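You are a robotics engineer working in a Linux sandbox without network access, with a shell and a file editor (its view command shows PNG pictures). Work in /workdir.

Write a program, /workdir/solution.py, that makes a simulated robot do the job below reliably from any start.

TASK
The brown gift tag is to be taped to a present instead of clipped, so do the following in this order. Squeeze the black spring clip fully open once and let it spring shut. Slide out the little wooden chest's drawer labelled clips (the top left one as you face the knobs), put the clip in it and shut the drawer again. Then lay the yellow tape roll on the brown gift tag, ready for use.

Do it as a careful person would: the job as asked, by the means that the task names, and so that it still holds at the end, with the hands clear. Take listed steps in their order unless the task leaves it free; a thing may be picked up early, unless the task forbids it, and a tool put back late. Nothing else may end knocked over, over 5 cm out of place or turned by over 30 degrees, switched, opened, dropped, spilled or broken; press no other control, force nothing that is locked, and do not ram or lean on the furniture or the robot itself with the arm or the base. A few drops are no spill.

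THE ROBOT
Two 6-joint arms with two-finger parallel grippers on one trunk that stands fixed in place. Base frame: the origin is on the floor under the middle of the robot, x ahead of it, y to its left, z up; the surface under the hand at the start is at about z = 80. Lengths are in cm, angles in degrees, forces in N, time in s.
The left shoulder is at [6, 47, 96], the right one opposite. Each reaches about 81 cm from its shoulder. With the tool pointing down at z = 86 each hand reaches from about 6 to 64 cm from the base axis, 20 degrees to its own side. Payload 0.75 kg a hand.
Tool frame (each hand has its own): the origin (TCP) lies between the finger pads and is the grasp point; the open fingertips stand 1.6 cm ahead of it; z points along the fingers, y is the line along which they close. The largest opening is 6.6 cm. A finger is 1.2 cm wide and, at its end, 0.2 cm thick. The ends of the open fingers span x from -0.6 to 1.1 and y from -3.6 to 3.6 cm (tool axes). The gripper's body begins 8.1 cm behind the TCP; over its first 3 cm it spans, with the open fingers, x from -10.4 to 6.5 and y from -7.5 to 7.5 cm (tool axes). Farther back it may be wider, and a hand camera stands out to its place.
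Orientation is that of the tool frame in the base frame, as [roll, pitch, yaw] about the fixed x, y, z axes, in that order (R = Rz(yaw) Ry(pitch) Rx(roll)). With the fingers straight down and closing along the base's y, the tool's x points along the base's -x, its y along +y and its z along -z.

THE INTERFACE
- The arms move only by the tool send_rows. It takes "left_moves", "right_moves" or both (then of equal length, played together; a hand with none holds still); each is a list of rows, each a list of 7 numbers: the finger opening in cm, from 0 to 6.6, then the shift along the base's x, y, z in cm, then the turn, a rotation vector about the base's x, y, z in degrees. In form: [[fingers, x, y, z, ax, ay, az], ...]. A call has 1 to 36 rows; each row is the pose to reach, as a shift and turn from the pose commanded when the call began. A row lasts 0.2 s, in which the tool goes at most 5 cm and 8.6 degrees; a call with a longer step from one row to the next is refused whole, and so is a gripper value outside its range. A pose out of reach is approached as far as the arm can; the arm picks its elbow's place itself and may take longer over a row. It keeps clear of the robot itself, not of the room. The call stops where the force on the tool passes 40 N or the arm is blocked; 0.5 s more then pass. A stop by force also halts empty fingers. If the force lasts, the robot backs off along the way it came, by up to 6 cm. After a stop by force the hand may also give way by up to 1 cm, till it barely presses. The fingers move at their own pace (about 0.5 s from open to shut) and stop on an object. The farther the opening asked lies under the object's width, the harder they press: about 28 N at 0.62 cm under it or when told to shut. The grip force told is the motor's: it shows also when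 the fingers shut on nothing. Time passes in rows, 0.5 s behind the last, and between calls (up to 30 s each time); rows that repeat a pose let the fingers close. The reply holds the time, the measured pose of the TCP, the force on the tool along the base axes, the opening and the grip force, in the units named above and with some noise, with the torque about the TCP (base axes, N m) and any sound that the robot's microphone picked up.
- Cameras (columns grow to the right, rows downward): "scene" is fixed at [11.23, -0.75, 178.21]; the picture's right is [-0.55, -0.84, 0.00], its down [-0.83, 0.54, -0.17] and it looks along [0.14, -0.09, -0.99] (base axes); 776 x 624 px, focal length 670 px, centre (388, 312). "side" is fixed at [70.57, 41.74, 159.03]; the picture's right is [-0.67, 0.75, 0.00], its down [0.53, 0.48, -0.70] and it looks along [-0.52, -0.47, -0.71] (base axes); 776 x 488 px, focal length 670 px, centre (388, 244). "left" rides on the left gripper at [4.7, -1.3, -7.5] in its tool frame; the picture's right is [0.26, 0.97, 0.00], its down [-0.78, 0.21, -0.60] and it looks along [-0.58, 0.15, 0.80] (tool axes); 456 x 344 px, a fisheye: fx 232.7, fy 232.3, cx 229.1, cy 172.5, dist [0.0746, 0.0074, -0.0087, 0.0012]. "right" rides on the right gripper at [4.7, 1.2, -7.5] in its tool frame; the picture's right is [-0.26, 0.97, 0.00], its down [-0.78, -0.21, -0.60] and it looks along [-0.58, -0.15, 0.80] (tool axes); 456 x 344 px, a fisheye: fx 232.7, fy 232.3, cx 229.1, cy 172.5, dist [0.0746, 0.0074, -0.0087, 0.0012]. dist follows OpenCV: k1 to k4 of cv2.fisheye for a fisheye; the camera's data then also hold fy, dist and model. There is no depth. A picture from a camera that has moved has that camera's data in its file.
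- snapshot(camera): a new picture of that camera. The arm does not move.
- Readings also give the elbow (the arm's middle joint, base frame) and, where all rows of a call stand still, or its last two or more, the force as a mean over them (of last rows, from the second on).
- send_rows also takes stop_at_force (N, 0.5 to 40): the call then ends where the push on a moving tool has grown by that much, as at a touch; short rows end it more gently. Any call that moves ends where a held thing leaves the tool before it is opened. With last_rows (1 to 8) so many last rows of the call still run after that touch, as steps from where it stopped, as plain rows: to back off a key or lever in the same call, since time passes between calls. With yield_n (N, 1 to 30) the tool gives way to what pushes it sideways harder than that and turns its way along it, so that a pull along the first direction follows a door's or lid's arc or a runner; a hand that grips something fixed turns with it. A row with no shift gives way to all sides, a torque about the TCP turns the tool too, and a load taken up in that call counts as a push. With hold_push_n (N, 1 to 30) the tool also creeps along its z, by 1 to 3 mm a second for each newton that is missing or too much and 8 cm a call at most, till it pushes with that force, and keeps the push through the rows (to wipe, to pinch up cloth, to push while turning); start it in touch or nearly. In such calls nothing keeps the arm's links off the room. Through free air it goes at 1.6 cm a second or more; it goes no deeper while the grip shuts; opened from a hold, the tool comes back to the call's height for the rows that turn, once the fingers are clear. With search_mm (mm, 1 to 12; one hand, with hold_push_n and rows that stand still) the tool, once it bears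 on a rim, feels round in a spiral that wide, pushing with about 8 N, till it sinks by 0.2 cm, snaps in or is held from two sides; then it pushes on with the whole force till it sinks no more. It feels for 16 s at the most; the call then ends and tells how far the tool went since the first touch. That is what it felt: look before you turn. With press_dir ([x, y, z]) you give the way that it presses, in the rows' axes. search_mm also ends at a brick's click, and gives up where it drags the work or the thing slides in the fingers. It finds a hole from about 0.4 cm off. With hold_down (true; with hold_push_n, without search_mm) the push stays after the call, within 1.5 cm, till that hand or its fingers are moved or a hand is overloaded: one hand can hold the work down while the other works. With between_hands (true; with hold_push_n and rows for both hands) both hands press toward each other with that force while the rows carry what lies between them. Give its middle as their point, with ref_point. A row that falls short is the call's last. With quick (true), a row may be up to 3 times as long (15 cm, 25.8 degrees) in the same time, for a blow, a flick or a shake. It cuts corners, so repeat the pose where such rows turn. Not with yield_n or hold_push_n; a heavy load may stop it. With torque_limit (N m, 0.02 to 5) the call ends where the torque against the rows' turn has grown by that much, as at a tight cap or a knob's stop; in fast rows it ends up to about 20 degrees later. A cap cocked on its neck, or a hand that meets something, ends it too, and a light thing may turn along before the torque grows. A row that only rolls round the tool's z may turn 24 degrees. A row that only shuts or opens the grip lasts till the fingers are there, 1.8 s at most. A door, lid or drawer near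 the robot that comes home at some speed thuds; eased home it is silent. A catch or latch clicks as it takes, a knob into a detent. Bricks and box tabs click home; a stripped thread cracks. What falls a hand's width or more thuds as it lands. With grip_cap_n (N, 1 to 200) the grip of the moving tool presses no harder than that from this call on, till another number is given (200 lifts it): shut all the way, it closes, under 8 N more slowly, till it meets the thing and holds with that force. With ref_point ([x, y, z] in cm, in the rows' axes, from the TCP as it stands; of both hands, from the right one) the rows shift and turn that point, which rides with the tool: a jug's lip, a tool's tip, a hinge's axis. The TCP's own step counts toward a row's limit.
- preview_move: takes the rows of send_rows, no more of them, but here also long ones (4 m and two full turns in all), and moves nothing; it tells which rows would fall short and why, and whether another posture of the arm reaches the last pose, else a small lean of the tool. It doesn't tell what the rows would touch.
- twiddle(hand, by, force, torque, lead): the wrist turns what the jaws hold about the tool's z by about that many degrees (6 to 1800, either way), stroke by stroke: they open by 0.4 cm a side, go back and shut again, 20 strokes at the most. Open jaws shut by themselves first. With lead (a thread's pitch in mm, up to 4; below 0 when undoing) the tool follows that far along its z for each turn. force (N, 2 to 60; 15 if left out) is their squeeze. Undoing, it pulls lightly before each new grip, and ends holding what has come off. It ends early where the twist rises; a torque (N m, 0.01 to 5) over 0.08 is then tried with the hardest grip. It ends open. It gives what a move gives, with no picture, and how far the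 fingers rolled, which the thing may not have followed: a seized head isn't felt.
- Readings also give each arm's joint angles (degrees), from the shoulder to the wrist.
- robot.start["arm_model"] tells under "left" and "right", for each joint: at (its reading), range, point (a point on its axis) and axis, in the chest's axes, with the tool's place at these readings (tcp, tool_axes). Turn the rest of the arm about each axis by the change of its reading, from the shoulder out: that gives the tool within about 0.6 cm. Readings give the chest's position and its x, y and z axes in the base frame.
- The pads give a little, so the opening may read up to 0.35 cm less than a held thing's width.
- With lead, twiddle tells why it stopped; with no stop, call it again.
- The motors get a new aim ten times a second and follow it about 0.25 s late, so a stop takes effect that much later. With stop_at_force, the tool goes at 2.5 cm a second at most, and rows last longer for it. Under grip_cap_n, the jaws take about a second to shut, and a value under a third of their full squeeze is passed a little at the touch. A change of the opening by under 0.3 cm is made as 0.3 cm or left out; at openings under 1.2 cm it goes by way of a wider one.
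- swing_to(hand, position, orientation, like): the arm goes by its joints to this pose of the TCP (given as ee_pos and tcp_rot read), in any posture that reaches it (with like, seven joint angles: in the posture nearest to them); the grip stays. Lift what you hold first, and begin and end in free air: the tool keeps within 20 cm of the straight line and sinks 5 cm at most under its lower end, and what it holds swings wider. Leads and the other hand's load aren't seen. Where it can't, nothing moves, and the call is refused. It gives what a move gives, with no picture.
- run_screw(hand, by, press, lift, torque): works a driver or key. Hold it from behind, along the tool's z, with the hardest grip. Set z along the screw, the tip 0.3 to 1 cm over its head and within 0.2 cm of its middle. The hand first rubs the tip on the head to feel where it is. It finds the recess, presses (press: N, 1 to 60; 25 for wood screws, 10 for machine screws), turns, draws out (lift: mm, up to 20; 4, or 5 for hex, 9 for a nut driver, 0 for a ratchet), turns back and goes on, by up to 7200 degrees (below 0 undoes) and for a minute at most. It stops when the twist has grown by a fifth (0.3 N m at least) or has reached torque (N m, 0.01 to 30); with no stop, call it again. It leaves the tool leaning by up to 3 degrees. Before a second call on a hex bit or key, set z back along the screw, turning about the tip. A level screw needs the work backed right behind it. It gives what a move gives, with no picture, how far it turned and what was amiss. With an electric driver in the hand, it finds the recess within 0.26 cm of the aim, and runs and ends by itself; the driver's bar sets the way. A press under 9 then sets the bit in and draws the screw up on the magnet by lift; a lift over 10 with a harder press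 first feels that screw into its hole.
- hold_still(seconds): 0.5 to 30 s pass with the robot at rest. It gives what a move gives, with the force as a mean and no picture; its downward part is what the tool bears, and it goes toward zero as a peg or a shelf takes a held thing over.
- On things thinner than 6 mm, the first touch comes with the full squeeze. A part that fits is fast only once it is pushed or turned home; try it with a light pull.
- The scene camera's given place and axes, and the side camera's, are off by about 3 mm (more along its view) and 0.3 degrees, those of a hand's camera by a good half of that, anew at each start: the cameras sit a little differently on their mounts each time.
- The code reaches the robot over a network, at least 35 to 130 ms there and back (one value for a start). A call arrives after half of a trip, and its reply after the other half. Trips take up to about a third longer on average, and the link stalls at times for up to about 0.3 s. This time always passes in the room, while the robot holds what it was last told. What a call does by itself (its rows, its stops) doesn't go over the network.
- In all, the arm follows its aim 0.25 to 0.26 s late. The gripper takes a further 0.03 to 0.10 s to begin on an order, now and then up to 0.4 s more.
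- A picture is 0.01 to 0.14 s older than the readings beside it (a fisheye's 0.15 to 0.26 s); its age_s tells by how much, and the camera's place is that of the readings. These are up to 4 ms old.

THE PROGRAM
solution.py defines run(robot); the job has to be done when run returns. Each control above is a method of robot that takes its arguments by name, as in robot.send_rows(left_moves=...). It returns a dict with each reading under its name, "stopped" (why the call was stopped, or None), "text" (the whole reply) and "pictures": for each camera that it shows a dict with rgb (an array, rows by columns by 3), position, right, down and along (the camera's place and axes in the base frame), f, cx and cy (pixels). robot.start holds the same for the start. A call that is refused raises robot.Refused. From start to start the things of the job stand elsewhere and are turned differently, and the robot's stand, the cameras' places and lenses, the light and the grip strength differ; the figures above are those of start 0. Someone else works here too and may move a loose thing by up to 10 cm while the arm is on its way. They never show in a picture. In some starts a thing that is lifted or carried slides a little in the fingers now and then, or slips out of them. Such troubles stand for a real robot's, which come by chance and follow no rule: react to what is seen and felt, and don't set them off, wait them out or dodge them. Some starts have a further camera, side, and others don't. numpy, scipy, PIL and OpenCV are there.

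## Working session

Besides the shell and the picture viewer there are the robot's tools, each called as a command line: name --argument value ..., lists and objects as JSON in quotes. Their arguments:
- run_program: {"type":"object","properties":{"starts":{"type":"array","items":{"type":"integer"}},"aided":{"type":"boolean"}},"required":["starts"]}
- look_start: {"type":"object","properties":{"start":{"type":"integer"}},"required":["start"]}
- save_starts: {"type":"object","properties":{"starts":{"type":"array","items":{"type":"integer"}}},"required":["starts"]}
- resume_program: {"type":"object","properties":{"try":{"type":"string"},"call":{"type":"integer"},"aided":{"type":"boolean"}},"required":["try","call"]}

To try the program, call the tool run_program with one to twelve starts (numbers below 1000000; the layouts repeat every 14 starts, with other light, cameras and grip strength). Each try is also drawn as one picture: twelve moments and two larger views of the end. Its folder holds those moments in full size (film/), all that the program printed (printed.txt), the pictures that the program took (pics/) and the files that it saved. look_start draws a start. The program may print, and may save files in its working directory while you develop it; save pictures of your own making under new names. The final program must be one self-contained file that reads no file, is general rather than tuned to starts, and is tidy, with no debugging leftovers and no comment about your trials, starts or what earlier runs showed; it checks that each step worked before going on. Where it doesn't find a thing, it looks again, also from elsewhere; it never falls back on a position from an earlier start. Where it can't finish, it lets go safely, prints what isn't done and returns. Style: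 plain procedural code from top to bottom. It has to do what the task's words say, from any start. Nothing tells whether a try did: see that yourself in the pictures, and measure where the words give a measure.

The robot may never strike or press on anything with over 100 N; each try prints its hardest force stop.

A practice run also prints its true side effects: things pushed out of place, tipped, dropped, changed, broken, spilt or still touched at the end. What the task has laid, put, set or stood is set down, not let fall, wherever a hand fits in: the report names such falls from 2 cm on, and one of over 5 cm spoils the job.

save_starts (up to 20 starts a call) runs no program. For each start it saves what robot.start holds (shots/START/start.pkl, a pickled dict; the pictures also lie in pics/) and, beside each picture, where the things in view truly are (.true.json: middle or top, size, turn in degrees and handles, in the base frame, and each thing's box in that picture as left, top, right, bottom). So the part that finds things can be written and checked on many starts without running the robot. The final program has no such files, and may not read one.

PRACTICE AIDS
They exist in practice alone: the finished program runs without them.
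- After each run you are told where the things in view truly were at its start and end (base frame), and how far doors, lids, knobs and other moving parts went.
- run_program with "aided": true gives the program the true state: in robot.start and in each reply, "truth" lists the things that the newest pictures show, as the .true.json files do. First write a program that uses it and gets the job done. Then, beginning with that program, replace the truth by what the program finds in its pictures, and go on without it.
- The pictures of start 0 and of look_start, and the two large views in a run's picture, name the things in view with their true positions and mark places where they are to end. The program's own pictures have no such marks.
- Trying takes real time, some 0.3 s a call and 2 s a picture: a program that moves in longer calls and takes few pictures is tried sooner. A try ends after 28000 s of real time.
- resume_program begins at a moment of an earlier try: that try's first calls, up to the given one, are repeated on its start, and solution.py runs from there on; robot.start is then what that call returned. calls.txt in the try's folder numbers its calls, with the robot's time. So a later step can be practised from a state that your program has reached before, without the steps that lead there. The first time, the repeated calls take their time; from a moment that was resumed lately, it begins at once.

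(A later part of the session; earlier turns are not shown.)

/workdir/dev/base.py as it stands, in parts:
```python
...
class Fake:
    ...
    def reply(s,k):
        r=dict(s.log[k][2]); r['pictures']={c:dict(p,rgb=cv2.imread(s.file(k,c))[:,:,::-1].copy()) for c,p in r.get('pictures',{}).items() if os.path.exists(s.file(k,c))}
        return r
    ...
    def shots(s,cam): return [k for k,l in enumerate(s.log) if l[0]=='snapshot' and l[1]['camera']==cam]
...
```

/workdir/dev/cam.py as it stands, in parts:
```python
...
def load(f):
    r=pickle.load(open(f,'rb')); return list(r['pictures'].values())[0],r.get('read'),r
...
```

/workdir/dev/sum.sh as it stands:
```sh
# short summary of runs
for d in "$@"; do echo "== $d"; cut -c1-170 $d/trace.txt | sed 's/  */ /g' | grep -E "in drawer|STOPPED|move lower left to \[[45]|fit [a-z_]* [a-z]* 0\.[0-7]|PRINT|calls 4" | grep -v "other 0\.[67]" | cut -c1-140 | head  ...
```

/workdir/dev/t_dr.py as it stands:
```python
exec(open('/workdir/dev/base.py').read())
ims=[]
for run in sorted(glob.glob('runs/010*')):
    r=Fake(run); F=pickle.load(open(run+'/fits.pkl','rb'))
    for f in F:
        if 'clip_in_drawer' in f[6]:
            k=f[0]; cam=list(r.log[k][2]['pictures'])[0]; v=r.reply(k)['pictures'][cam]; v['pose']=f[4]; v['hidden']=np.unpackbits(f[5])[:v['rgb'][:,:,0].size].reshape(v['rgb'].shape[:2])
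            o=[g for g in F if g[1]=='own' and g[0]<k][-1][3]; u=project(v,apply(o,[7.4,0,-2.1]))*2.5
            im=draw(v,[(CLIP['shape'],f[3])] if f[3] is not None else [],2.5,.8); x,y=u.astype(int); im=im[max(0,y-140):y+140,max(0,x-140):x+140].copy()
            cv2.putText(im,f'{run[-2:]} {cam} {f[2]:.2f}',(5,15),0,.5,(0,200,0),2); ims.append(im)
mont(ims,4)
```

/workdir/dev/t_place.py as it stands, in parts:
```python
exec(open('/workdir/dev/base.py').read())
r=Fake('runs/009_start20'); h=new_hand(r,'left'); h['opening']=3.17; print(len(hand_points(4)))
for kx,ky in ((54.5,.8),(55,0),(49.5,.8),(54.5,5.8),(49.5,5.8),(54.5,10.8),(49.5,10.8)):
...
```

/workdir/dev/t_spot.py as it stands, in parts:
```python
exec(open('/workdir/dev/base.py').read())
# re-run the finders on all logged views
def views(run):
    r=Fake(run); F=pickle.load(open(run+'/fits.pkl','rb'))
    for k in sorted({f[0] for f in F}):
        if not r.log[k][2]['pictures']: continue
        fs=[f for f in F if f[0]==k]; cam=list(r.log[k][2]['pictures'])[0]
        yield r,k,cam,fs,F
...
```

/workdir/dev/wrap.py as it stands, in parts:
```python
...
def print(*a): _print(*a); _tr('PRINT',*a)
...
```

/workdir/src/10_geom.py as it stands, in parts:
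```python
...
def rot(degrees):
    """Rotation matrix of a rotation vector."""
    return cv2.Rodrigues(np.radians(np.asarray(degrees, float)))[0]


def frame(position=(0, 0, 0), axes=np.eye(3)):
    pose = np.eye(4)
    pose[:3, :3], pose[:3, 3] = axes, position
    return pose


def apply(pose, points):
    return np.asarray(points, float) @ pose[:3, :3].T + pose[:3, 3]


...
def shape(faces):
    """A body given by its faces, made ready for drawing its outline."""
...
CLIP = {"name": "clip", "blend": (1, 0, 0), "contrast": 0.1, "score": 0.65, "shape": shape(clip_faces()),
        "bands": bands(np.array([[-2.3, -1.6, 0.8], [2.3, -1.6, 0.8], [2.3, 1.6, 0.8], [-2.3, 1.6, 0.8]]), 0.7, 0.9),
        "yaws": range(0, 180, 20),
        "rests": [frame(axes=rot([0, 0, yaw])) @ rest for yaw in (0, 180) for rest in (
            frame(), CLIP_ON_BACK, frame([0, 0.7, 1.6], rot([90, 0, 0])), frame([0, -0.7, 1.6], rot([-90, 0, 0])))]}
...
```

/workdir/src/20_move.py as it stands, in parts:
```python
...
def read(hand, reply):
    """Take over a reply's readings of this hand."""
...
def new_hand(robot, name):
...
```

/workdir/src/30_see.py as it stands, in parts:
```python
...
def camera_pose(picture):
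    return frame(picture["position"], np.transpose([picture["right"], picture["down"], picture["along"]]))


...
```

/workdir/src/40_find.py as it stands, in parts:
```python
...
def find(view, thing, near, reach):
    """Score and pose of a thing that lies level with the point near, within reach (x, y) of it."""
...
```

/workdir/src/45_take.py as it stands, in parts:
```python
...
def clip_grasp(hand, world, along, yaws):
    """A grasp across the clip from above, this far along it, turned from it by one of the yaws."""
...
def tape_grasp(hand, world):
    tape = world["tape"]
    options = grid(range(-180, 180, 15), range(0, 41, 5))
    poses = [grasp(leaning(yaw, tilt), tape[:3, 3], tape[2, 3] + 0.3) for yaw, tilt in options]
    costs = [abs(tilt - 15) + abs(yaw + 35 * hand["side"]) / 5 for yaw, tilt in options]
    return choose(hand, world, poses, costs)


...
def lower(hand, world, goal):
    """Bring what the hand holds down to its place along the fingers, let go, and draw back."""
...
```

run_program --starts '[40,41,42,43,44,48]'

```text
start 40: the program ran to its end; ended at 274 s after 162 calls; force stops 0; side effects: none; picture: runs/011_start40/film.png
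truly, at the start (base frame, cm): spring clip jaw middle [34.1, 21.0, 81.2], turned to -0.0 degrees (shut 0.0, open 28.0); clips drawer middle [61.6, 5.8, 90.9], slid to 0.0 (shut 0.0, open 10.5); spring clip middle [34.1, 21.0, 80.6], turned -90.0 degrees; yellow paper tape roll middle [38.9, -12.7, 80.7], turned 113.0 degrees; kraft gift tag middle [34.0, 21.0, 80.0], turned -90.0 degrees; buttons drawer middle [61.6, -5.0, 90.9], slid to 0.0 (shut 0.0, open 10.5); thread drawer middle [61.6, -15.8, 90.9], slid to 0.0 (shut 0.0, open 10.5); wiping cloth middle [39.3, -32.7, 80.3], its own corners [[28.6, -23.0, 80.4], [29.4, -42.8, 80.3], [49.3, -42.0, 80.3], [48.5, -22.3, 80.4]], 100% lying open; scrap dish middle [57.5, 18.5, 81.5], turned -90.0 degrees
truly, at the end (base frame, cm): spring clip jaw middle [62.0, 5.6, 90.2], turned to -0.0 degrees (shut 0.0, open 28.0); clips drawer middle [61.6, 5.8, 90.9], slid to -0.0 (shut 0.0, open 10.5); spring clip middle [62.0, 5.6, 89.6], turned -92.0 degrees; yellow paper tape roll middle [34.2, 22.5, 80.8], turned 114.0 degrees; kraft gift tag middle [34.3, 22.5, 80.0], turned -90.0 degrees; wiping cloth middle [39.3, -32.7, 80.3], its own corners [[28.6, -23.0, 80.4], [29.4, -42.8, 80.3], [49.3, -42.0, 80.3], [48.5, -22.3, 80.4]], 100% lying open; bent tweezers middle [62.7, 33.3, 81.0], turned 7.0 degrees; tweezers leg middle [62.3, 33.9, 80.7], turned to -0.0 degrees (shut 0.0, open 4.0)
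truly, parts that move: spring clip jaw turns from 0 (shut) to 28 (open) degrees: -0 at the start, -0 to 28 on the way, -0 at the end; clips drawer slides from 0 (shut) to 105 (open) mm: 0 at the start, 0 to 103.3 on the way, -0 at the end; buttons drawer slides from 0 (shut) to 105 (open) mm: 0 at the start, 0 to 0 on the way, 0 at the end; thread drawer slides from 0 (shut) to 105 (open) mm: 0 at the start, 0 to 0 on the way, 0 at the end; tweezers leg turns from 0 (shut) to 4 (open) degrees: -0 at the start, -0 to -0 on the way, -0 at the end; magnets drawer slides from 0 (shut) to 105 (open) mm: 0 at the start, 0 to 0 on the way, 0 at the end; blocks drawer slides from 0 (shut) to 105 (open) mm: 0 at the start, 0 to 0 on the way, 0 at the end; masks drawer slides from 0 (shut) to 105 (open) mm: 0 at the start, 0 to 0 on the way, 0 at the end
The job is done.
cpu 14 s, 163 calls

start 41: the program ran to its end; ended at 260 s after 152 calls; force stops 0; side effects: none; picture: runs/011_start41/film.png
truly, at the start (base frame, cm): spring clip jaw middle [34.1, 21.0, 81.2], turned to -0.0 degrees (shut 0.0, open 28.0); clips drawer middle [61.6, 5.8, 90.9], slid to 0.0 (shut 0.0, open 10.5); spring clip middle [34.1, 21.0, 80.6], turned -90.0 degrees; yellow paper tape roll middle [50.0, -5.9, 80.7], turned 120.0 degrees; kraft gift tag middle [34.0, 21.0, 80.0], turned -90.0 degrees; buttons drawer middle [61.6, -5.0, 90.9], slid to 0.0 (shut 0.0, open 10.5); thread drawer middle [61.6, -15.8, 90.9], slid to 0.0 (shut 0.0, open 10.5); scrap dish middle [57.5, 18.5, 81.5], turned -90.0 degrees; wiping cloth middle [39.3, -32.7, 80.3], its own corners [[28.6, -23.0, 80.4], [29.4, -42.7, 80.3], [49.3, -42.0, 80.3], [48.5, -22.3, 80.4]], 100% lying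 open
truly, at the end (base frame, cm): spring clip jaw middle [62.4, 4.7, 90.2], turned to -0.0 degrees (shut 0.0, open 28.0); clips drawer middle [61.6, 5.8, 90.9], slid to -0.0 (shut 0.0, open 10.5); spring clip middle [62.4, 4.7, 89.6], turned -74.0 degrees; yellow paper tape roll middle [34.0, 21.0, 80.8], turned 140.0 degrees; kraft gift tag middle [34.0, 21.0, 80.0], turned -90.0 degrees; wiping cloth middle [39.3, -32.7, 80.3], its own corners [[28.6, -23.0, 80.4], [29.4, -42.7, 80.3], [49.3, -42.0, 80.3], [48.5, -22.3, 80.4]], 100% lying open; big acorn mask middle [57.2, 52.5, 80.2], turned -80.0 degrees; slim acorn mask middle [59.7, 51.8, 80.2], turned -80.0 degrees; round acorn mask middle [60.9, 50.1, 80.2], turned -80.0 degrees; bent tweezers middle [62.7, 33.3, 81.0], turned 7.0 degrees
truly, parts that move: spring clip jaw turns from 0 (shut) to 28 (open) degrees: -0 at the start, -0 to 28 on the way, -0 at the end; clips drawer slides from 0 (shut) to 105 (open) mm: 0 at the start, 0 to 105 on the way, -0 at the end; buttons drawer slides from 0 (shut) to 105 (open) mm: 0 at the start, 0 to 0 on the way, 0 at the end; thread drawer slides from 0 (shut) to 105 (open) mm: 0 at the start, 0 to 0 on the way, 0 at the end; tweezers leg turns from 0 (shut) to 4 (open) degrees: -0 at the start, -0 to -0 on the way, -0 at the end; magnets drawer slides from 0 (shut) to 105 (open) mm: 0 at the start, 0 to 0 on the way, 0 at the end; masks drawer slides from 0 (shut) to 105 (open) mm: 0 at the start, 0 to 0 on the way, 0 at the end; blocks drawer slides from 0 (shut) to 105 (open) mm: 0 at the start, 0 to 0 on the way, 0 at the end
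The job is done.
cpu 14 s, 153 calls

start 42: the program ran to its end; ended at 270 s after 153 calls; force stops 0; side effects: none; picture: runs/011_start42/film.png
truly, at the start (base frame, cm): spring clip jaw middle [29.1, 16.0, 81.2], turned to -0.0 degrees (shut 0.0, open 28.0); clips drawer middle [56.6, 0.8, 90.9], slid to 0.0 (shut 0.0, open 10.5); spring clip middle [29.1, 16.0, 80.6], turned -90.0 degrees; yellow paper tape roll middle [27.0, -18.5, 80.7], turned -54.0 degrees; kraft gift tag middle [29.0, 16.0, 80.0], turned -90.0 degrees; buttons drawer middle [56.6, -10.0, 90.9], slid to 0.0 (shut 0.0, open 10.5); thread drawer middle [56.6, -20.8, 90.9], slid to 0.0 (shut 0.0, open 10.5); little drawer chest middle [59.0, -10.0, 88.2], turned -90.0 degrees; scrap dish middle [52.5, 13.5, 81.5], turned -90.0 degrees; magnets drawer middle [56.6, -10.0, 83.0], slid to 0.0 (shut 0.0, open 10.5); blocks drawer middle [56.6, 0.8, 83.0], slid to 0.0 (shut 0.0, open 10.5); masks drawer middle [56.6, -20.8, 83.0], slid to 0.0 (shut 0.0, open 10.5)
truly, at the end (base frame, cm): spring clip jaw middle [57.3, 0.7, 90.2], turned to -0.0 degrees (shut 0.0, open 28.0); clips drawer middle [56.6, 0.7, 90.9], slid to -0.0 (shut 0.0, open 10.5); spring clip middle [57.3, 0.7, 89.6], turned -91.0 degrees; yellow paper tape roll middle [28.7, 16.0, 80.8], turned -54.0 degrees; kraft gift tag middle [29.0, 16.0, 80.0], turned -90.0 degrees; wiping cloth middle [34.3, -37.7, 80.3], its own corners [[23.6, -28.0, 80.4], [24.4, -47.8, 80.3], [44.3, -47.0, 80.3], [43.5, -27.3, 80.4]], 100% lying open; leaf card middle [58.0, 46.1, 80.2], turned -80.0 degrees; thread drawer middle [56.6, -20.8, 90.9], slid to 0.0 (shut 0.0, open 10.5); bent tweezers middle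 [57.7, 28.3, 81.0], turned 7.0 degrees; tweezers leg middle [57.3, 28.9, 80.7], turned to -0.0 degrees (shut 0.0, open 4.0)
truly, parts that move: spring clip jaw turns from 0 (shut) to 28 (open) degrees: -0 at the start, -0 to 28 on the way, -0 at the end; clips drawer slides from 0 (shut) to 105 (open) mm: 0 at the start, 0 to 103.8 on the way, -0 at the end; buttons drawer slides from 0 (shut) to 105 (open) mm: 0 at the start, 0 to 0.1 on the way, 0.1 at the end; thread drawer slides from 0 (shut) to 105 (open) mm: 0 at the start, 0 to 0 on the way, 0 at the end; magnets drawer slides from 0 (shut) to 105 (open) mm: 0 at the start, 0 to 0.1 on the way, 0.1 at the end; blocks drawer slides from 0 (shut) to 105 (open) mm: 0 at the start, 0 to 0.1 on the way, 0.1 at the end; masks drawer slides from 0 (shut) to 105 (open) mm: 0 at the start, 0 to 0 on the way, 0 at the end; tweezers leg turns from 0 (shut) to 4 (open) degrees: -0 at the start, -0 to -0 on the way, -0 at the end
The job is done.
cpu 14 s, 154 calls

start 43: the program ran to its end; ended at 229 s after 138 calls; force stops 0; side effects: none; picture: runs/011_start43/film.png
truly, at the start (base frame, cm): spring clip jaw middle [29.1, 21.0, 81.2], turned to -0.0 degrees (shut 0.0, open 28.0); clips drawer middle [56.6, 5.8, 90.9], slid to 0.0 (shut 0.0, open 10.5); spring clip middle [29.1, 21.0, 80.6], turned -90.0 degrees; yellow paper tape roll middle [28.4, 1.0, 80.7], turned -114.0 degrees; kraft gift tag middle [29.0, 21.0, 80.0], turned -90.0 degrees; wiping cloth middle [34.3, -32.7, 80.3], its own corners [[23.6, -23.0, 80.4], [24.4, -42.7, 80.3], [44.3, -42.0, 80.3], [43.5, -22.3, 80.4]], 100% lying open; scrap dish middle [52.5, 18.5, 81.5], turned -90.0 degrees
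truly, at the end (base frame, cm): spring clip jaw middle [57.2, 5.7, 90.2], turned to -0.0 degrees (shut 0.0, open 28.0); clips drawer middle [56.6, 5.8, 90.9], slid to -0.0 (shut 0.0, open 10.5); spring clip middle [57.2, 5.7, 89.6], turned -75.0 degrees; yellow paper tape roll middle [29.0, 21.2, 80.8], turned -103.0 degrees; kraft gift tag middle [29.0, 21.2, 80.0], turned -90.0 degrees; wiping cloth middle [34.3, -32.7, 80.3], its own corners [[23.6, -23.0, 80.4], [24.4, -42.7, 80.3], [44.3, -42.0, 80.3], [43.5, -22.3, 80.4]], 100% lying open; big acorn mask middle [52.2, 52.5, 80.2], turned -80.0 degrees; bent tweezers middle [57.7, 33.3, 81.0], turned 7.0 degrees; tweezers leg middle [57.3, 33.9, 80.7], turned to -0.0 degrees (shut 0.0, open 4.0); beech leaf mask middle [58.4, 48.2, 80.2], turned -80.0 degrees; leaf card middle [58.0, 51.1, 80.2], turned -80.0 degrees; birch leaf mask middle [59.0, 52.2, 80.2], turned -80.0 degrees; thread drawer middle [56.6, -15.8, 90.9], slid to 0.0 (shut 0.0, open 10.5); scrap dish middle [52.5, 18.5, 81.5], turned -90.0 degrees; maple leaf mask middle [62.6, 49.8, 80.2], turned -80.0 degrees
truly, parts that move: spring clip jaw turns from 0 (shut) to 28 (open) degrees: -0 at the start, -0 to 28 on the way, -0 at the end; clips drawer slides from 0 (shut) to 105 (open) mm: 0 at the start, 0 to 102.8 on the way, -0 at the end; tweezers leg turns from 0 (shut) to 4 (open) degrees: -0 at the start, -0 to -0 on the way, -0 at the end; buttons drawer slides from 0 (shut) to 105 (open) mm: 0 at the start, 0 to 0 on the way, 0 at the end; thread drawer slides from 0 (shut) to 105 (open) mm: 0 at the start, 0 to 0 on the way, 0 at the end; magnets drawer slides from 0 (shut) to 105 (open) mm: 0 at the start, 0 to 0 on the way, 0 at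 the end; masks drawer slides from 0 (shut) to 105 (open) mm: 0 at the start, 0 to 0 on the way, 0 at the end; blocks drawer slides from 0 (shut) to 105 (open) mm: 0 at the start, 0 to 0 on the way, 0 at the end
The job is done.
cpu 13 s, 139 calls

start 44: the program ran to its end; ended at 260 s after 149 calls; force stops 0; side effects: none; picture: runs/011_start44/film.png
truly, at the start (base frame, cm): spring clip jaw middle [34.1, 21.0, 81.2], turned to -0.0 degrees (shut 0.0, open 28.0); clips drawer middle [61.6, 5.8, 90.9], slid to 0.0 (shut 0.0, open 10.5); spring clip middle [34.1, 21.0, 80.6], turned -90.0 degrees; yellow paper tape roll middle [30.8, -15.2, 80.7], turned 39.0 degrees; kraft gift tag middle [34.0, 21.0, 80.0], turned -90.0 degrees; buttons drawer middle [61.6, -5.0, 90.9], slid to 0.0 (shut 0.0, open 10.5); thread drawer middle [61.6, -15.8, 90.9], slid to 0.0 (shut 0.0, open 10.5); scrap dish middle [57.5, 18.5, 81.5], turned -90.0 degrees; wiping cloth middle [39.3, -32.7, 80.3], its own corners [[28.6, -23.0, 80.4], [29.4, -42.7, 80.3], [49.3, -42.0, 80.3], [48.5, -22.3, 80.4]], 100% lying open
truly, at the end (base frame, cm): spring clip jaw middle [62.5, 3.7, 90.2], turned to -0.0 degrees (shut 0.0, open 28.0); clips drawer middle [61.6, 5.8, 90.9], slid to 0.0 (shut 0.0, open 10.5); spring clip middle [62.5, 3.7, 89.6], turned -93.0 degrees; yellow paper tape roll middle [34.0, 20.9, 80.8], turned 40.0 degrees; kraft gift tag middle [34.1, 20.8, 80.0], turned -90.0 degrees; wiping cloth middle [39.3, -32.7, 80.3], its own corners [[28.6, -23.0, 80.4], [29.4, -42.7, 80.3], [49.3, -42.0, 80.3], [48.5, -22.3, 80.4]], 100% lying open; big acorn mask middle [57.2, 52.5, 80.2], turned -80.0 degrees; round acorn mask middle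 [60.9, 50.1, 80.2], turned -80.0 degrees
truly, parts that move: spring clip jaw turns from 0 (shut) to 28 (open) degrees: -0 at the start, -0 to 28 on the way, -0 at the end; clips drawer slides from 0 (shut) to 105 (open) mm: 0 at the start, 0 to 102 on the way, 0 at the end; buttons drawer slides from 0 (shut) to 105 (open) mm: 0 at the start, 0 to 0 on the way, 0 at the end; thread drawer slides from 0 (shut) to 105 (open) mm: 0 at the start, 0 to 0 on the way, 0 at the end; tweezers leg turns from 0 (shut) to 4 (open) degrees: -0 at the start, -0 to -0 on the way, -0 at the end; magnets drawer slides from 0 (shut) to 105 (open) mm: 0 at the start, 0 to 0 on the way, 0 at the end; blocks drawer slides from 0 (shut) to 105 (open) mm: 0 at the start, 0 to 0 on the way, 0 at the end; masks drawer slides from 0 (shut) to 105 (open) mm: 0 at the start, 0 to 0.1 on the way, 0.1 at the end
The job is done.
cpu 14 s, 150 calls

start 48: the program ran to its end; ended at 236 s after 138 calls; force stops 0; side effects: none; picture: runs/011_start48/film.png
truly, at the start (base frame, cm): spring clip jaw middle [34.1, 16.0, 81.2], turned to -0.0 degrees (shut 0.0, open 28.0); clips drawer middle [61.6, 0.8, 90.9], slid to 0.0 (shut 0.0, open 10.5); spring clip middle [34.1, 16.0, 80.6], turned -90.0 degrees; yellow paper tape roll middle [29.1, -11.6, 80.7], turned -164.0 degrees; kraft gift tag middle [34.0, 16.0, 80.0], turned -90.0 degrees; buttons drawer middle [61.6, -10.0, 90.9], slid to 0.0 (shut 0.0, open 10.5); thread drawer middle [61.6, -20.8, 90.9], slid to 0.0 (shut 0.0, open 10.5); scrap dish middle [57.5, 13.5, 81.5], turned -90.0 degrees; wiping cloth middle [39.3, -37.7, 80.3], its own corners [[28.6, -28.0, 80.4], [29.4, -47.7, 80.3], [49.3,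 -47.0, 80.3], [48.5, -27.3, 80.4]], 100% lying open
truly, at the end (base frame, cm): spring clip jaw middle [67.4, 2.9, 90.2], turned to -0.0 degrees (shut 0.0, open 28.0); clips drawer middle [61.5, 0.8, 90.9], slid to -0.0 (shut 0.0, open 10.5); spring clip middle [67.4, 2.9, 89.6], turned -75.0 degrees; yellow paper tape roll middle [33.9, 16.0, 80.8], turned -125.0 degrees; kraft gift tag middle [34.0, 16.0, 80.0], turned -90.0 degrees; wiping cloth middle [39.3, -37.7, 80.3], its own corners [[28.6, -28.0, 80.4], [29.4, -47.7, 80.3], [49.3, -47.0, 80.3], [48.5, -27.3, 80.4]], 100% lying open; big acorn mask middle [57.2, 47.5, 80.2], turned -80.0 degrees; round acorn mask middle [60.9, 45.1, 80.2], turned -80.0 degrees; thread drawer middle [61.5, -20.7, 90.9], slid to 0.0 (shut 0.0, open 10.5); leaf card middle [63.0, 46.1, 80.2], turned -80.0 degrees
truly, parts that move: spring clip jaw turns from 0 (shut) to 28 (open) degrees: -0 at the start, -0 to 28 on the way, -0 at the end; clips drawer slides from 0 (shut) to 105 (open) mm: 0 at the start, 0 to 105 on the way, -0 at the end; buttons drawer slides from 0 (shut) to 105 (open) mm: 0 at the start, 0 to 0 on the way, 0 at the end; thread drawer slides from 0 (shut) to 105 (open) mm: 0 at the start, 0 to 0 on the way, 0 at the end; blocks drawer slides from 0 (shut) to 105 (open) mm: 0 at the start, 0 to 0 on the way, 0 at the end; magnets drawer slides from 0 (shut) to 105 (open) mm: 0 at the start, 0 to 0 on the way, 0 at the end; masks drawer slides from 0 (shut) to 105 (open) mm: 0 at the start, 0 to 0 on the way, 0 at the end; tweezers leg turns from 0 (shut) to 4 (open) degrees: -0 at the start, -0 to -0 on the way, -0 at the end
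The job is done.
cpu 14 s, 139 calls
```

```bash
cd /workdir; N=9 sh dev/sum.sh runs/011_start4[0-48] | cut -c1-125; t() { cut -c1-250 runs/$1/trace.txt | sed 's/  */ /g' | awk -v a=$2 -v b=$3 '$1>=a && $1<=b' | grep -v "${5:-zzz}" | cut -c1-${4:-120}; }; t 011_start40 25 90 125 "go travel" | grep -E "clip|lift|lower|close_in" | grep -v "grip lower"; sed -i "s/runs\/010\*/runs\/011*/" dev/t_dr.py; python dev/t_dr.py
```

```text
== runs/011_start40
 36 go travel right to [40.53 0.46 93.05] calls 4 miss [-0.02 0.03 0.12 0.32 -0.19 0.33]
 87 in drawer [51.96 5.91 91.47] [ 0.34 0. -0.94] room 0.3843524858458486
 94 go stow_clip left to [50.76 5.91 94.76] calls 4 miss [ 0.02 -0.25 0.33 -0.67 -0.32 -0.25]
 97 move lower left to [51.96 5.91 91.47] miss [-0.15 0.08 -0.07 0.18 -0.01 0.43] F [-2.0, 1.2, 4.4]
 99 move lower left to [49.42 5.96 97.99] miss [-0.11 0.08 -0.18 0.24 0.09 -0.26] F [0.9, -0.1, -7.9]
162 PRINT The job is done.
== runs/011_start41
 42 fit squeeze_clip clip 0.78 [ 35.57 5.84 85.24 -44.25 0.36 -0.1 ]
 84 in drawer [52.2 5.26 91.49] [ 0.15 -0.23 -0.96] room 0.47398667616858664
 90 move lower left to [52.2 5.26 91.49] miss [-0.07 -0.02 0.11 0.19 -0.19 -0.01] F [-5.5, 5.9, 5.8]
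 92 move lower left to [50.98 6.59 98.14] miss [ 0.09 0.1 -0.42 0.42 0.46 0.22] F [-2.1, 2.5, -9.3]
152 PRINT The job is done.
== runs/011_start42
 44 fit squeeze_clip clip 0.77 [ 30.88 5.86 85.99 -44.08 -0.33 -0.27]
 83 in drawer [47.05 1.45 91.45] [ 0.34 0. -0.94] room 0.3315132824737565
 89 move lower left to [47.05 1.45 91.45] miss [ 0.03 0.04 -0.04 -0.21 0.02 0.06] F [2.9, -5.5, 6.2]
 91 move lower left to [44.7 1.53 97.66] miss [ 0.03 -0.02 -0.11 0.06 0.1 0.08] F [-0.5, 0.7, -8.3]
153 PRINT The job is done.
== runs/011_start43
 42 go travel right to [33.93 12.37 88.87] calls 4 miss [ 0.01 0.01 -0. 0.05 -0.27 0.09]
 46 fit squeeze_clip clip 0.79 [ 30.59 14.33 85.87 -47. -0.05 0.21]
 87 in drawer [47.08 6.04 91.28] [ 0.11 -0.06 -0.99] room 0.6703188142523252
 95 move lower left to [47.08 6.04 91.28] miss [ 0.05 0.01 0.24 -0.18 0.01 0.16] F [5.1, -5.9, 6.6]
 97 move lower left to [46.35 6.47 98.31] miss [ 0.07 0.21 -0.49 0.14 0.33 0.36] F [-18.9, 20.3, -9.8]
138 fit lay_tape tag 0.79 [29.11 21.53 80.01 0.24 -0.36 89.96]
138 PRINT The job is done.
== runs/011_start44
 82 in drawer [52.79 4.55 91.48] [ 0.17 -0.25 -0.95] room 0.32666588307791755
 88 move lower left to [52.79 4.55 91.48] miss [ 0.04 -0.11 0.11 -0.32 -0.31 -0.04] F [-13.9, 12.7, -0.1]
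 90 move lower left to [51.55 6.27 98.49] miss [ 0.21 -0.01 -0.86 0.5 0.03 -0.07] F [-3.1, 1.7, -10.1]
 93 fit stow_clip clip 0.73 [51.56 3.72 89.11 -0.25 -0.01 -2.33]
141 fit lay_tape tape 0.78 [33.77 21.02 86. -0.34 -1.68 -8.53]
149 PRINT The job is done.
== runs/011_start48
 86 in drawer [51.89 0.54 91.69] [ 0.25 -0.28 -0.93] room 0.03957939425714141
 94 move lower left to [51.89 0.54 91.69] miss [-0.07 -0.01 0.14 0.12 0.07 -0.11] F [-22.3, 22.0, -1.4]
 96 move lower left to [49.89 2.26 98.42] miss [ 0.44 0.08 -0.62 0.52 0.28 0. ] F [24.8, -26.5, 5.5]
138 PRINT The job is done.
 25 fit squeeze_clip clip 1.00 [34.4 21.03 79.86 0.52 -0.34 0.24]
 27 fit squeeze_clip clip 1.00 [34.35 21.03 79.88 -0.84 -0.11 -0.23]
 28 go close_in left to [33.01 21.03 82.89] calls 1 miss [-0.14 0.02 0.01 -0.03 -0.08 -0.03]
 29 move close_in left to [33.19 21.03 81.91] miss [-0.12 0.19 -0.1 0.25 0.35 0.09] F [-5.1, 4.4, 6.8]
 30 grip lift left 0 12 -> 3.21 9.2 []
 31 move lift left to [33.21 21.08 85.33] miss [ 0.01 0.07 -0.24 0.18 0.22 -0.04] F [0.7, 0.6, -10.3]
 37 fit squeeze_clip clip 0.88 [ 35.82 5.84 85.87 -42.82 0.77 0.64]
 38 grip squeeze_clip right 4.5 200 -> 4.49 0.2 []
 41 fit squeeze_clip clip 0.84 [ 35.81 5.86 85.61 -44.54 -0.42 1.65]
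 42 grip squeeze_clip right 4.5 200 -> 4.49 0.0 []
 45 fit squeeze_clip clip 0.85 [ 35.8 5.79 85.75 -42.51 0.63 1.8 ]
 46 grip squeeze_clip right 4.5 200 -> 4.49 0.1 []
 47 go squeeze_clip right to [38.48 5.66 86.96] calls 1 miss [-0.18 0. -0.08 -0.21 0.27 0.14]
 51 move squeeze_clip right to [40.8 0.08 92.41] miss [-0. 0.2 -0.14 0.02 0.18 0.07] F [15.9, 14.2, -4.2]
 52 grip squeeze_clip right 6.6 200 -> 6.59 0.0 []
 56 go lower left to [33.03 21.08 82.81] calls 1 miss [-0.06 0.11 0.16 0.12 0.07 0.16]
 57 move lower left to [33.21 21.08 81.83] miss [ 0.03 0.02 0.05 -0.19 -0.51 0.06] F [0.6, -2.2, 8.2]
 57 go lower left to [33.21 21.08 81.83] calls 0 miss [ 0.03 0.02 0.05 -0.19 -0.51 0.06]
 59 move lower left to [31.94 21.13 88.7 ] miss [-0.15 -0.26 -0.15 -0.08 0.5 -0.14] F [1.7, -0.3, -10.6]
 80 fit stow_clip clip 1.00 [34.45 21.14 79.81 -1.02 0.14 -0.44]
 82 fit stow_clip clip 1.00 [34.38 21.15 79.88 -0.27 0.01 -0.06]
 84 go close_in left to [34.14 21.16 82.85] calls 2 miss [-0.02 0.03 -0.07 -0. -0.06 0.11]
 85 move close_in left to [34.31 21.16 81.86] miss [-0.05 -0.03 -0.07 0.28 0.17 -0.16] F [-9.4, 7.9, 8.7]
 86 grip lift left 0 15 -> 3.15 12.3 []
 87 move lift left to [34.56 21.03 85.29] miss [-0.25 0.41 -0.34 0.27 0.43 0.07] F [0.3, -0.8, -10.2]
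```

View /workdir/dev/v.png

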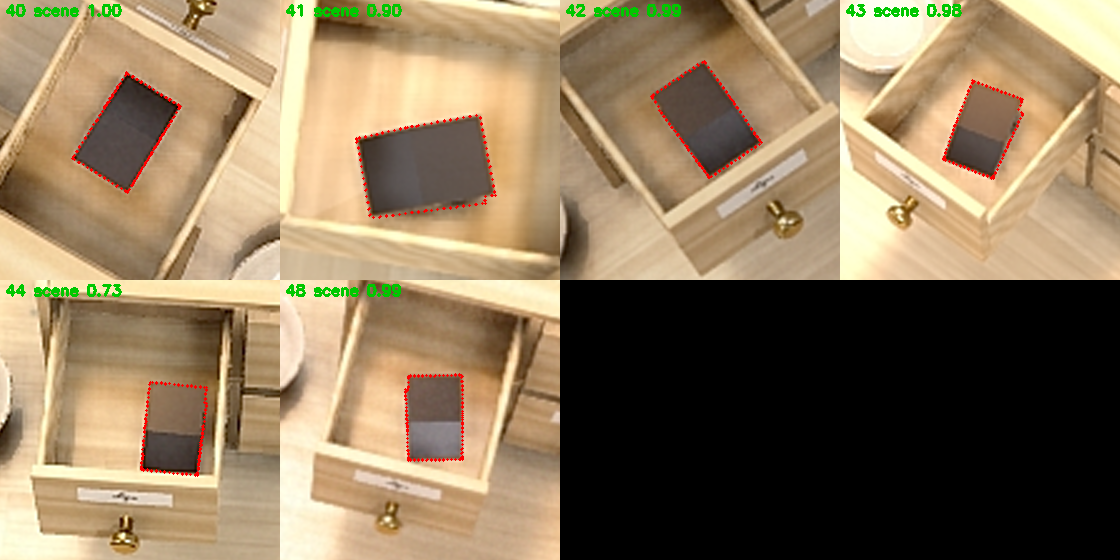

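```bash
cd /workdir; t() { cut -c1-250 runs/$1/trace.txt | sed 's/  */ /g' | awk -v a=$2 -v b=$3 '$1>=a && $1<=b' | grep -v "${5:-zzz}" | cut -c1-${4:-120}; }; t 011_start40 118 162 110 "go travel" | grep -E "tag"; t 011_start48 100 118 140 "go travel" | grep -E "move|drawer out"; grep -i -E "sound|thud|click" runs/011_start48/calls.txt runs/011_start48/printed.txt | head -5; python - <<'E'
import pickle,glob
for run in sorted(glob.glob('/workdir/runs/01[01]*')):
    L=pickle.load(open(run+'/log.pkl','rb'))
    print(run[-7:],[(i,l[2]['where'][-3],[x for x in l[2]['text'].split('\n') if 'sound' in x.lower() or 'heard' in x.lower()]) for i,l in enumerate(L) if l[2].get('text') and i and ('sound' in l[2]['text'].lower() or 'heard' in l[2]['text'].lower())])
E
```

```text
122 fit lay_tape tag 1.00 [33.99 21.8 80.14 0.28 -0.23 90.12]
154 fit lay_tape tag 1.00 [34.62 22.53 79.98 -0.65 -0.37 89.91]
162 fit lay_tape tag 1.00 [33.99 21.8 80.14 0.39 -0.37 90.13]
102 drawer out 10.52 [54.7 0.98 91.22]
104 drawer out 10.63 [54.78 1.02 91.22]
108 move slide_drawer left to [43.8 0.98 91.85] miss [-0.02 0.01 0.06 0.13 0.04 -0.07] F [-9.9, 16.8, 0.8]
110 move slide_drawer left to [49.35 0.96 91.81] miss [-0.43 0. 0.03 -0.1 -0.16 -0.2 ] F [-13.9, 18.3, 2.4]
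111 move slide_drawer left to [53.16 0.98 91.81] miss [ 0.14 -0. 0.06 -0.27 0.08 -0.41] F [-17.6, 24.7, 0.3]
112 move slide_drawer left to [54.79 0.98 91.81] miss [-0.39 0. 0.04 -0.03 0.51 -0.1 ] F [-24.0, 28.3, 0.7]
114 move slide_drawer left to [50.44 1.2 95.78] miss [ 0.16 -0.46 -0.38 0.35 -0.16 -0.03] F [18.1, -25.4, -1.8]
116 drawer out -0.08 [54.59 0.98 91.19]
start28 []
start30 [(112, 'slide_drawer', ['heard: thud'])]
start31 [(117, 'slide_drawer', ['heard: thud'])]
start32 [(114, 'slide_drawer', ['heard: thud'])]
start33 [(117, 'slide_drawer', ['heard: thud'])]
start34 []
start39 []
start40 [(116, 'slide_drawer', ['heard: thud'])]
start41 [(107, 'slide_drawer', ['heard: thud'])]
start42 [(108, 'slide_drawer', ['heard: thud'])]
start43 [(112, 'slide_drawer', ['heard: thud'])]
start44 [(105, 'slide_drawer', ['heard: thud'])]
start48 [(112, 'slide_drawer', ['heard: thud'])]
```

```bash
cd /workdir; cat > dev/t_map.py <<'E'
exec(open('/workdir/dev/base.py').read())
r=Fake('runs/009_start20'); L,R=new_hand(r,'left'),new_hand(r,'right')
kx,ky=map(float,sys.argv[2].split(',')); what=sys.argv[1]
w={'chest':frame([kx,ky,91.2]),'out':10.2 if what=='stow' else 0}
if what=='yaw':
    for x,y in ((-20,15),(-20,0),(-26,22),(-10,20),(-10,8)):
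        s=''
        for yaw in range(-180,180,20):
            w['clip']=frame([kx+x,ky+y,80],rot([0,0,yaw])); s+='L' if clip_grasp(L,w,-1.3,(0,)) is not None else '.'
        print(x,y,s)
else:
  for y in range(24,-25,-4) if what=='tape' else range(18,-7,-3):
    s=''
    for x in range(-26,0,3):
        if what=='tape':
            w['tape']=frame([kx+x,ky+y,80]); s+=' '+''.join(h['name'][0] if tape_grasp(h,w) is not None else '.' for h in (L,R))
        else:
            s+=' '
            for yaw in (0,45,90,135):
                w['clip']=frame([kx+x,ky+y,80],rot([0,0,yaw])); s+='l' if clip_grasp(L,w,-.2,(0,180)) is not None else '.'
    print('%3d'%y,s)
E
(python dev/t_map.py yaw 54.5,0.8; python dev/t_map.py yaw 49.5,10.8;  python dev/t_map.py stow 54.5,0.8) > /tmp/a.txt & timeout 550 python dev/t_map.py tape 54.5,5.8 > /tmp/b.txt; wait; cat /tmp/a.txt /tmp/b.txt
python - <<'E'
exec(open('/workdir/dev/base.py').read())
r=Fake('runs/009_start20'); F=pickle.load(open(r.run+'/fits.pkl','rb')); o=[f for f in F if f[1]=='own'][-1][3]
k=r.shots('scene')[-1]; v=r.reply(k)['pictures']['scene']; v['pose']=camera_pose(v); v['hidden']=np.zeros(v['rgb'].shape[:2],bool)
print('empty drawer',find(v,CLIP,apply(o,[7.4,0,-2.1]),[4.5,4])[0])
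E
```

```text
-20 15 LLLLLLLLLLLLLLLL.L
-20 0 LLLLLLLLLLLLLLL.LL
-26 22 LLLLLLLLLLLLLLLL.L
-10 20 LLLLLLLLLLLLLLLL.L
-10 8 LLLLLLLLLLLLLLLL.L
-20 15 LLLLLLLLLLLLLLLL.L
-20 0 LLLLLLLLLLLLLLL.LL
-26 22 LLLLLLLLLLLLLLLL.L
-10 20 LLLLLLLLLLLLLLLLL.
-10 8 LLLLLLLLLLLLLLLL.L
 18  llll llll llll llll llll llll llll llll llll
 15  llll llll llll llll llll llll llll llll llll
 12  llll llll llll llll llll llll llll ..ll ..ll
  9  llll llll llll llll llll lll. l.l. ..l. ..ll
  6  llll llll llll llll l.l. .... .... ..l. ....
  3  llll llll llll llll l.l. .... .... .... ....
  0  llll llll llll l.ll l..l .... .... .... ....
 -3  llll llll l.ll l..l l..l .... .... .... ....
 -6  llll llll l.ll l..l ...l .... .... .... ....
 24  l. l. l. l. l. l. l. l. l.
 20  l. l. l. l. l. l. l. l. l.
 16  l. l. l. l. l. l. l. l. l.
 12  lr l. l. l. l. l. l. l. l.
  8  lr lr lr lr l. l. l. l. l.
  4  lr lr lr lr lr lr l. l. l.
  0  lr lr lr lr lr lr lr lr l.
 -4  lr lr lr lr lr lr lr lr ..
 -8  lr lr lr lr lr lr lr lr .r
-12  lr lr lr lr lr lr lr lr .r
-16  lr lr lr lr lr lr .r .r .r
-20  lr lr lr lr .r .r .r .r .r
-24  lr .r .r .r .r .r .r .r .r
empty drawer 0.6051505640036016
```

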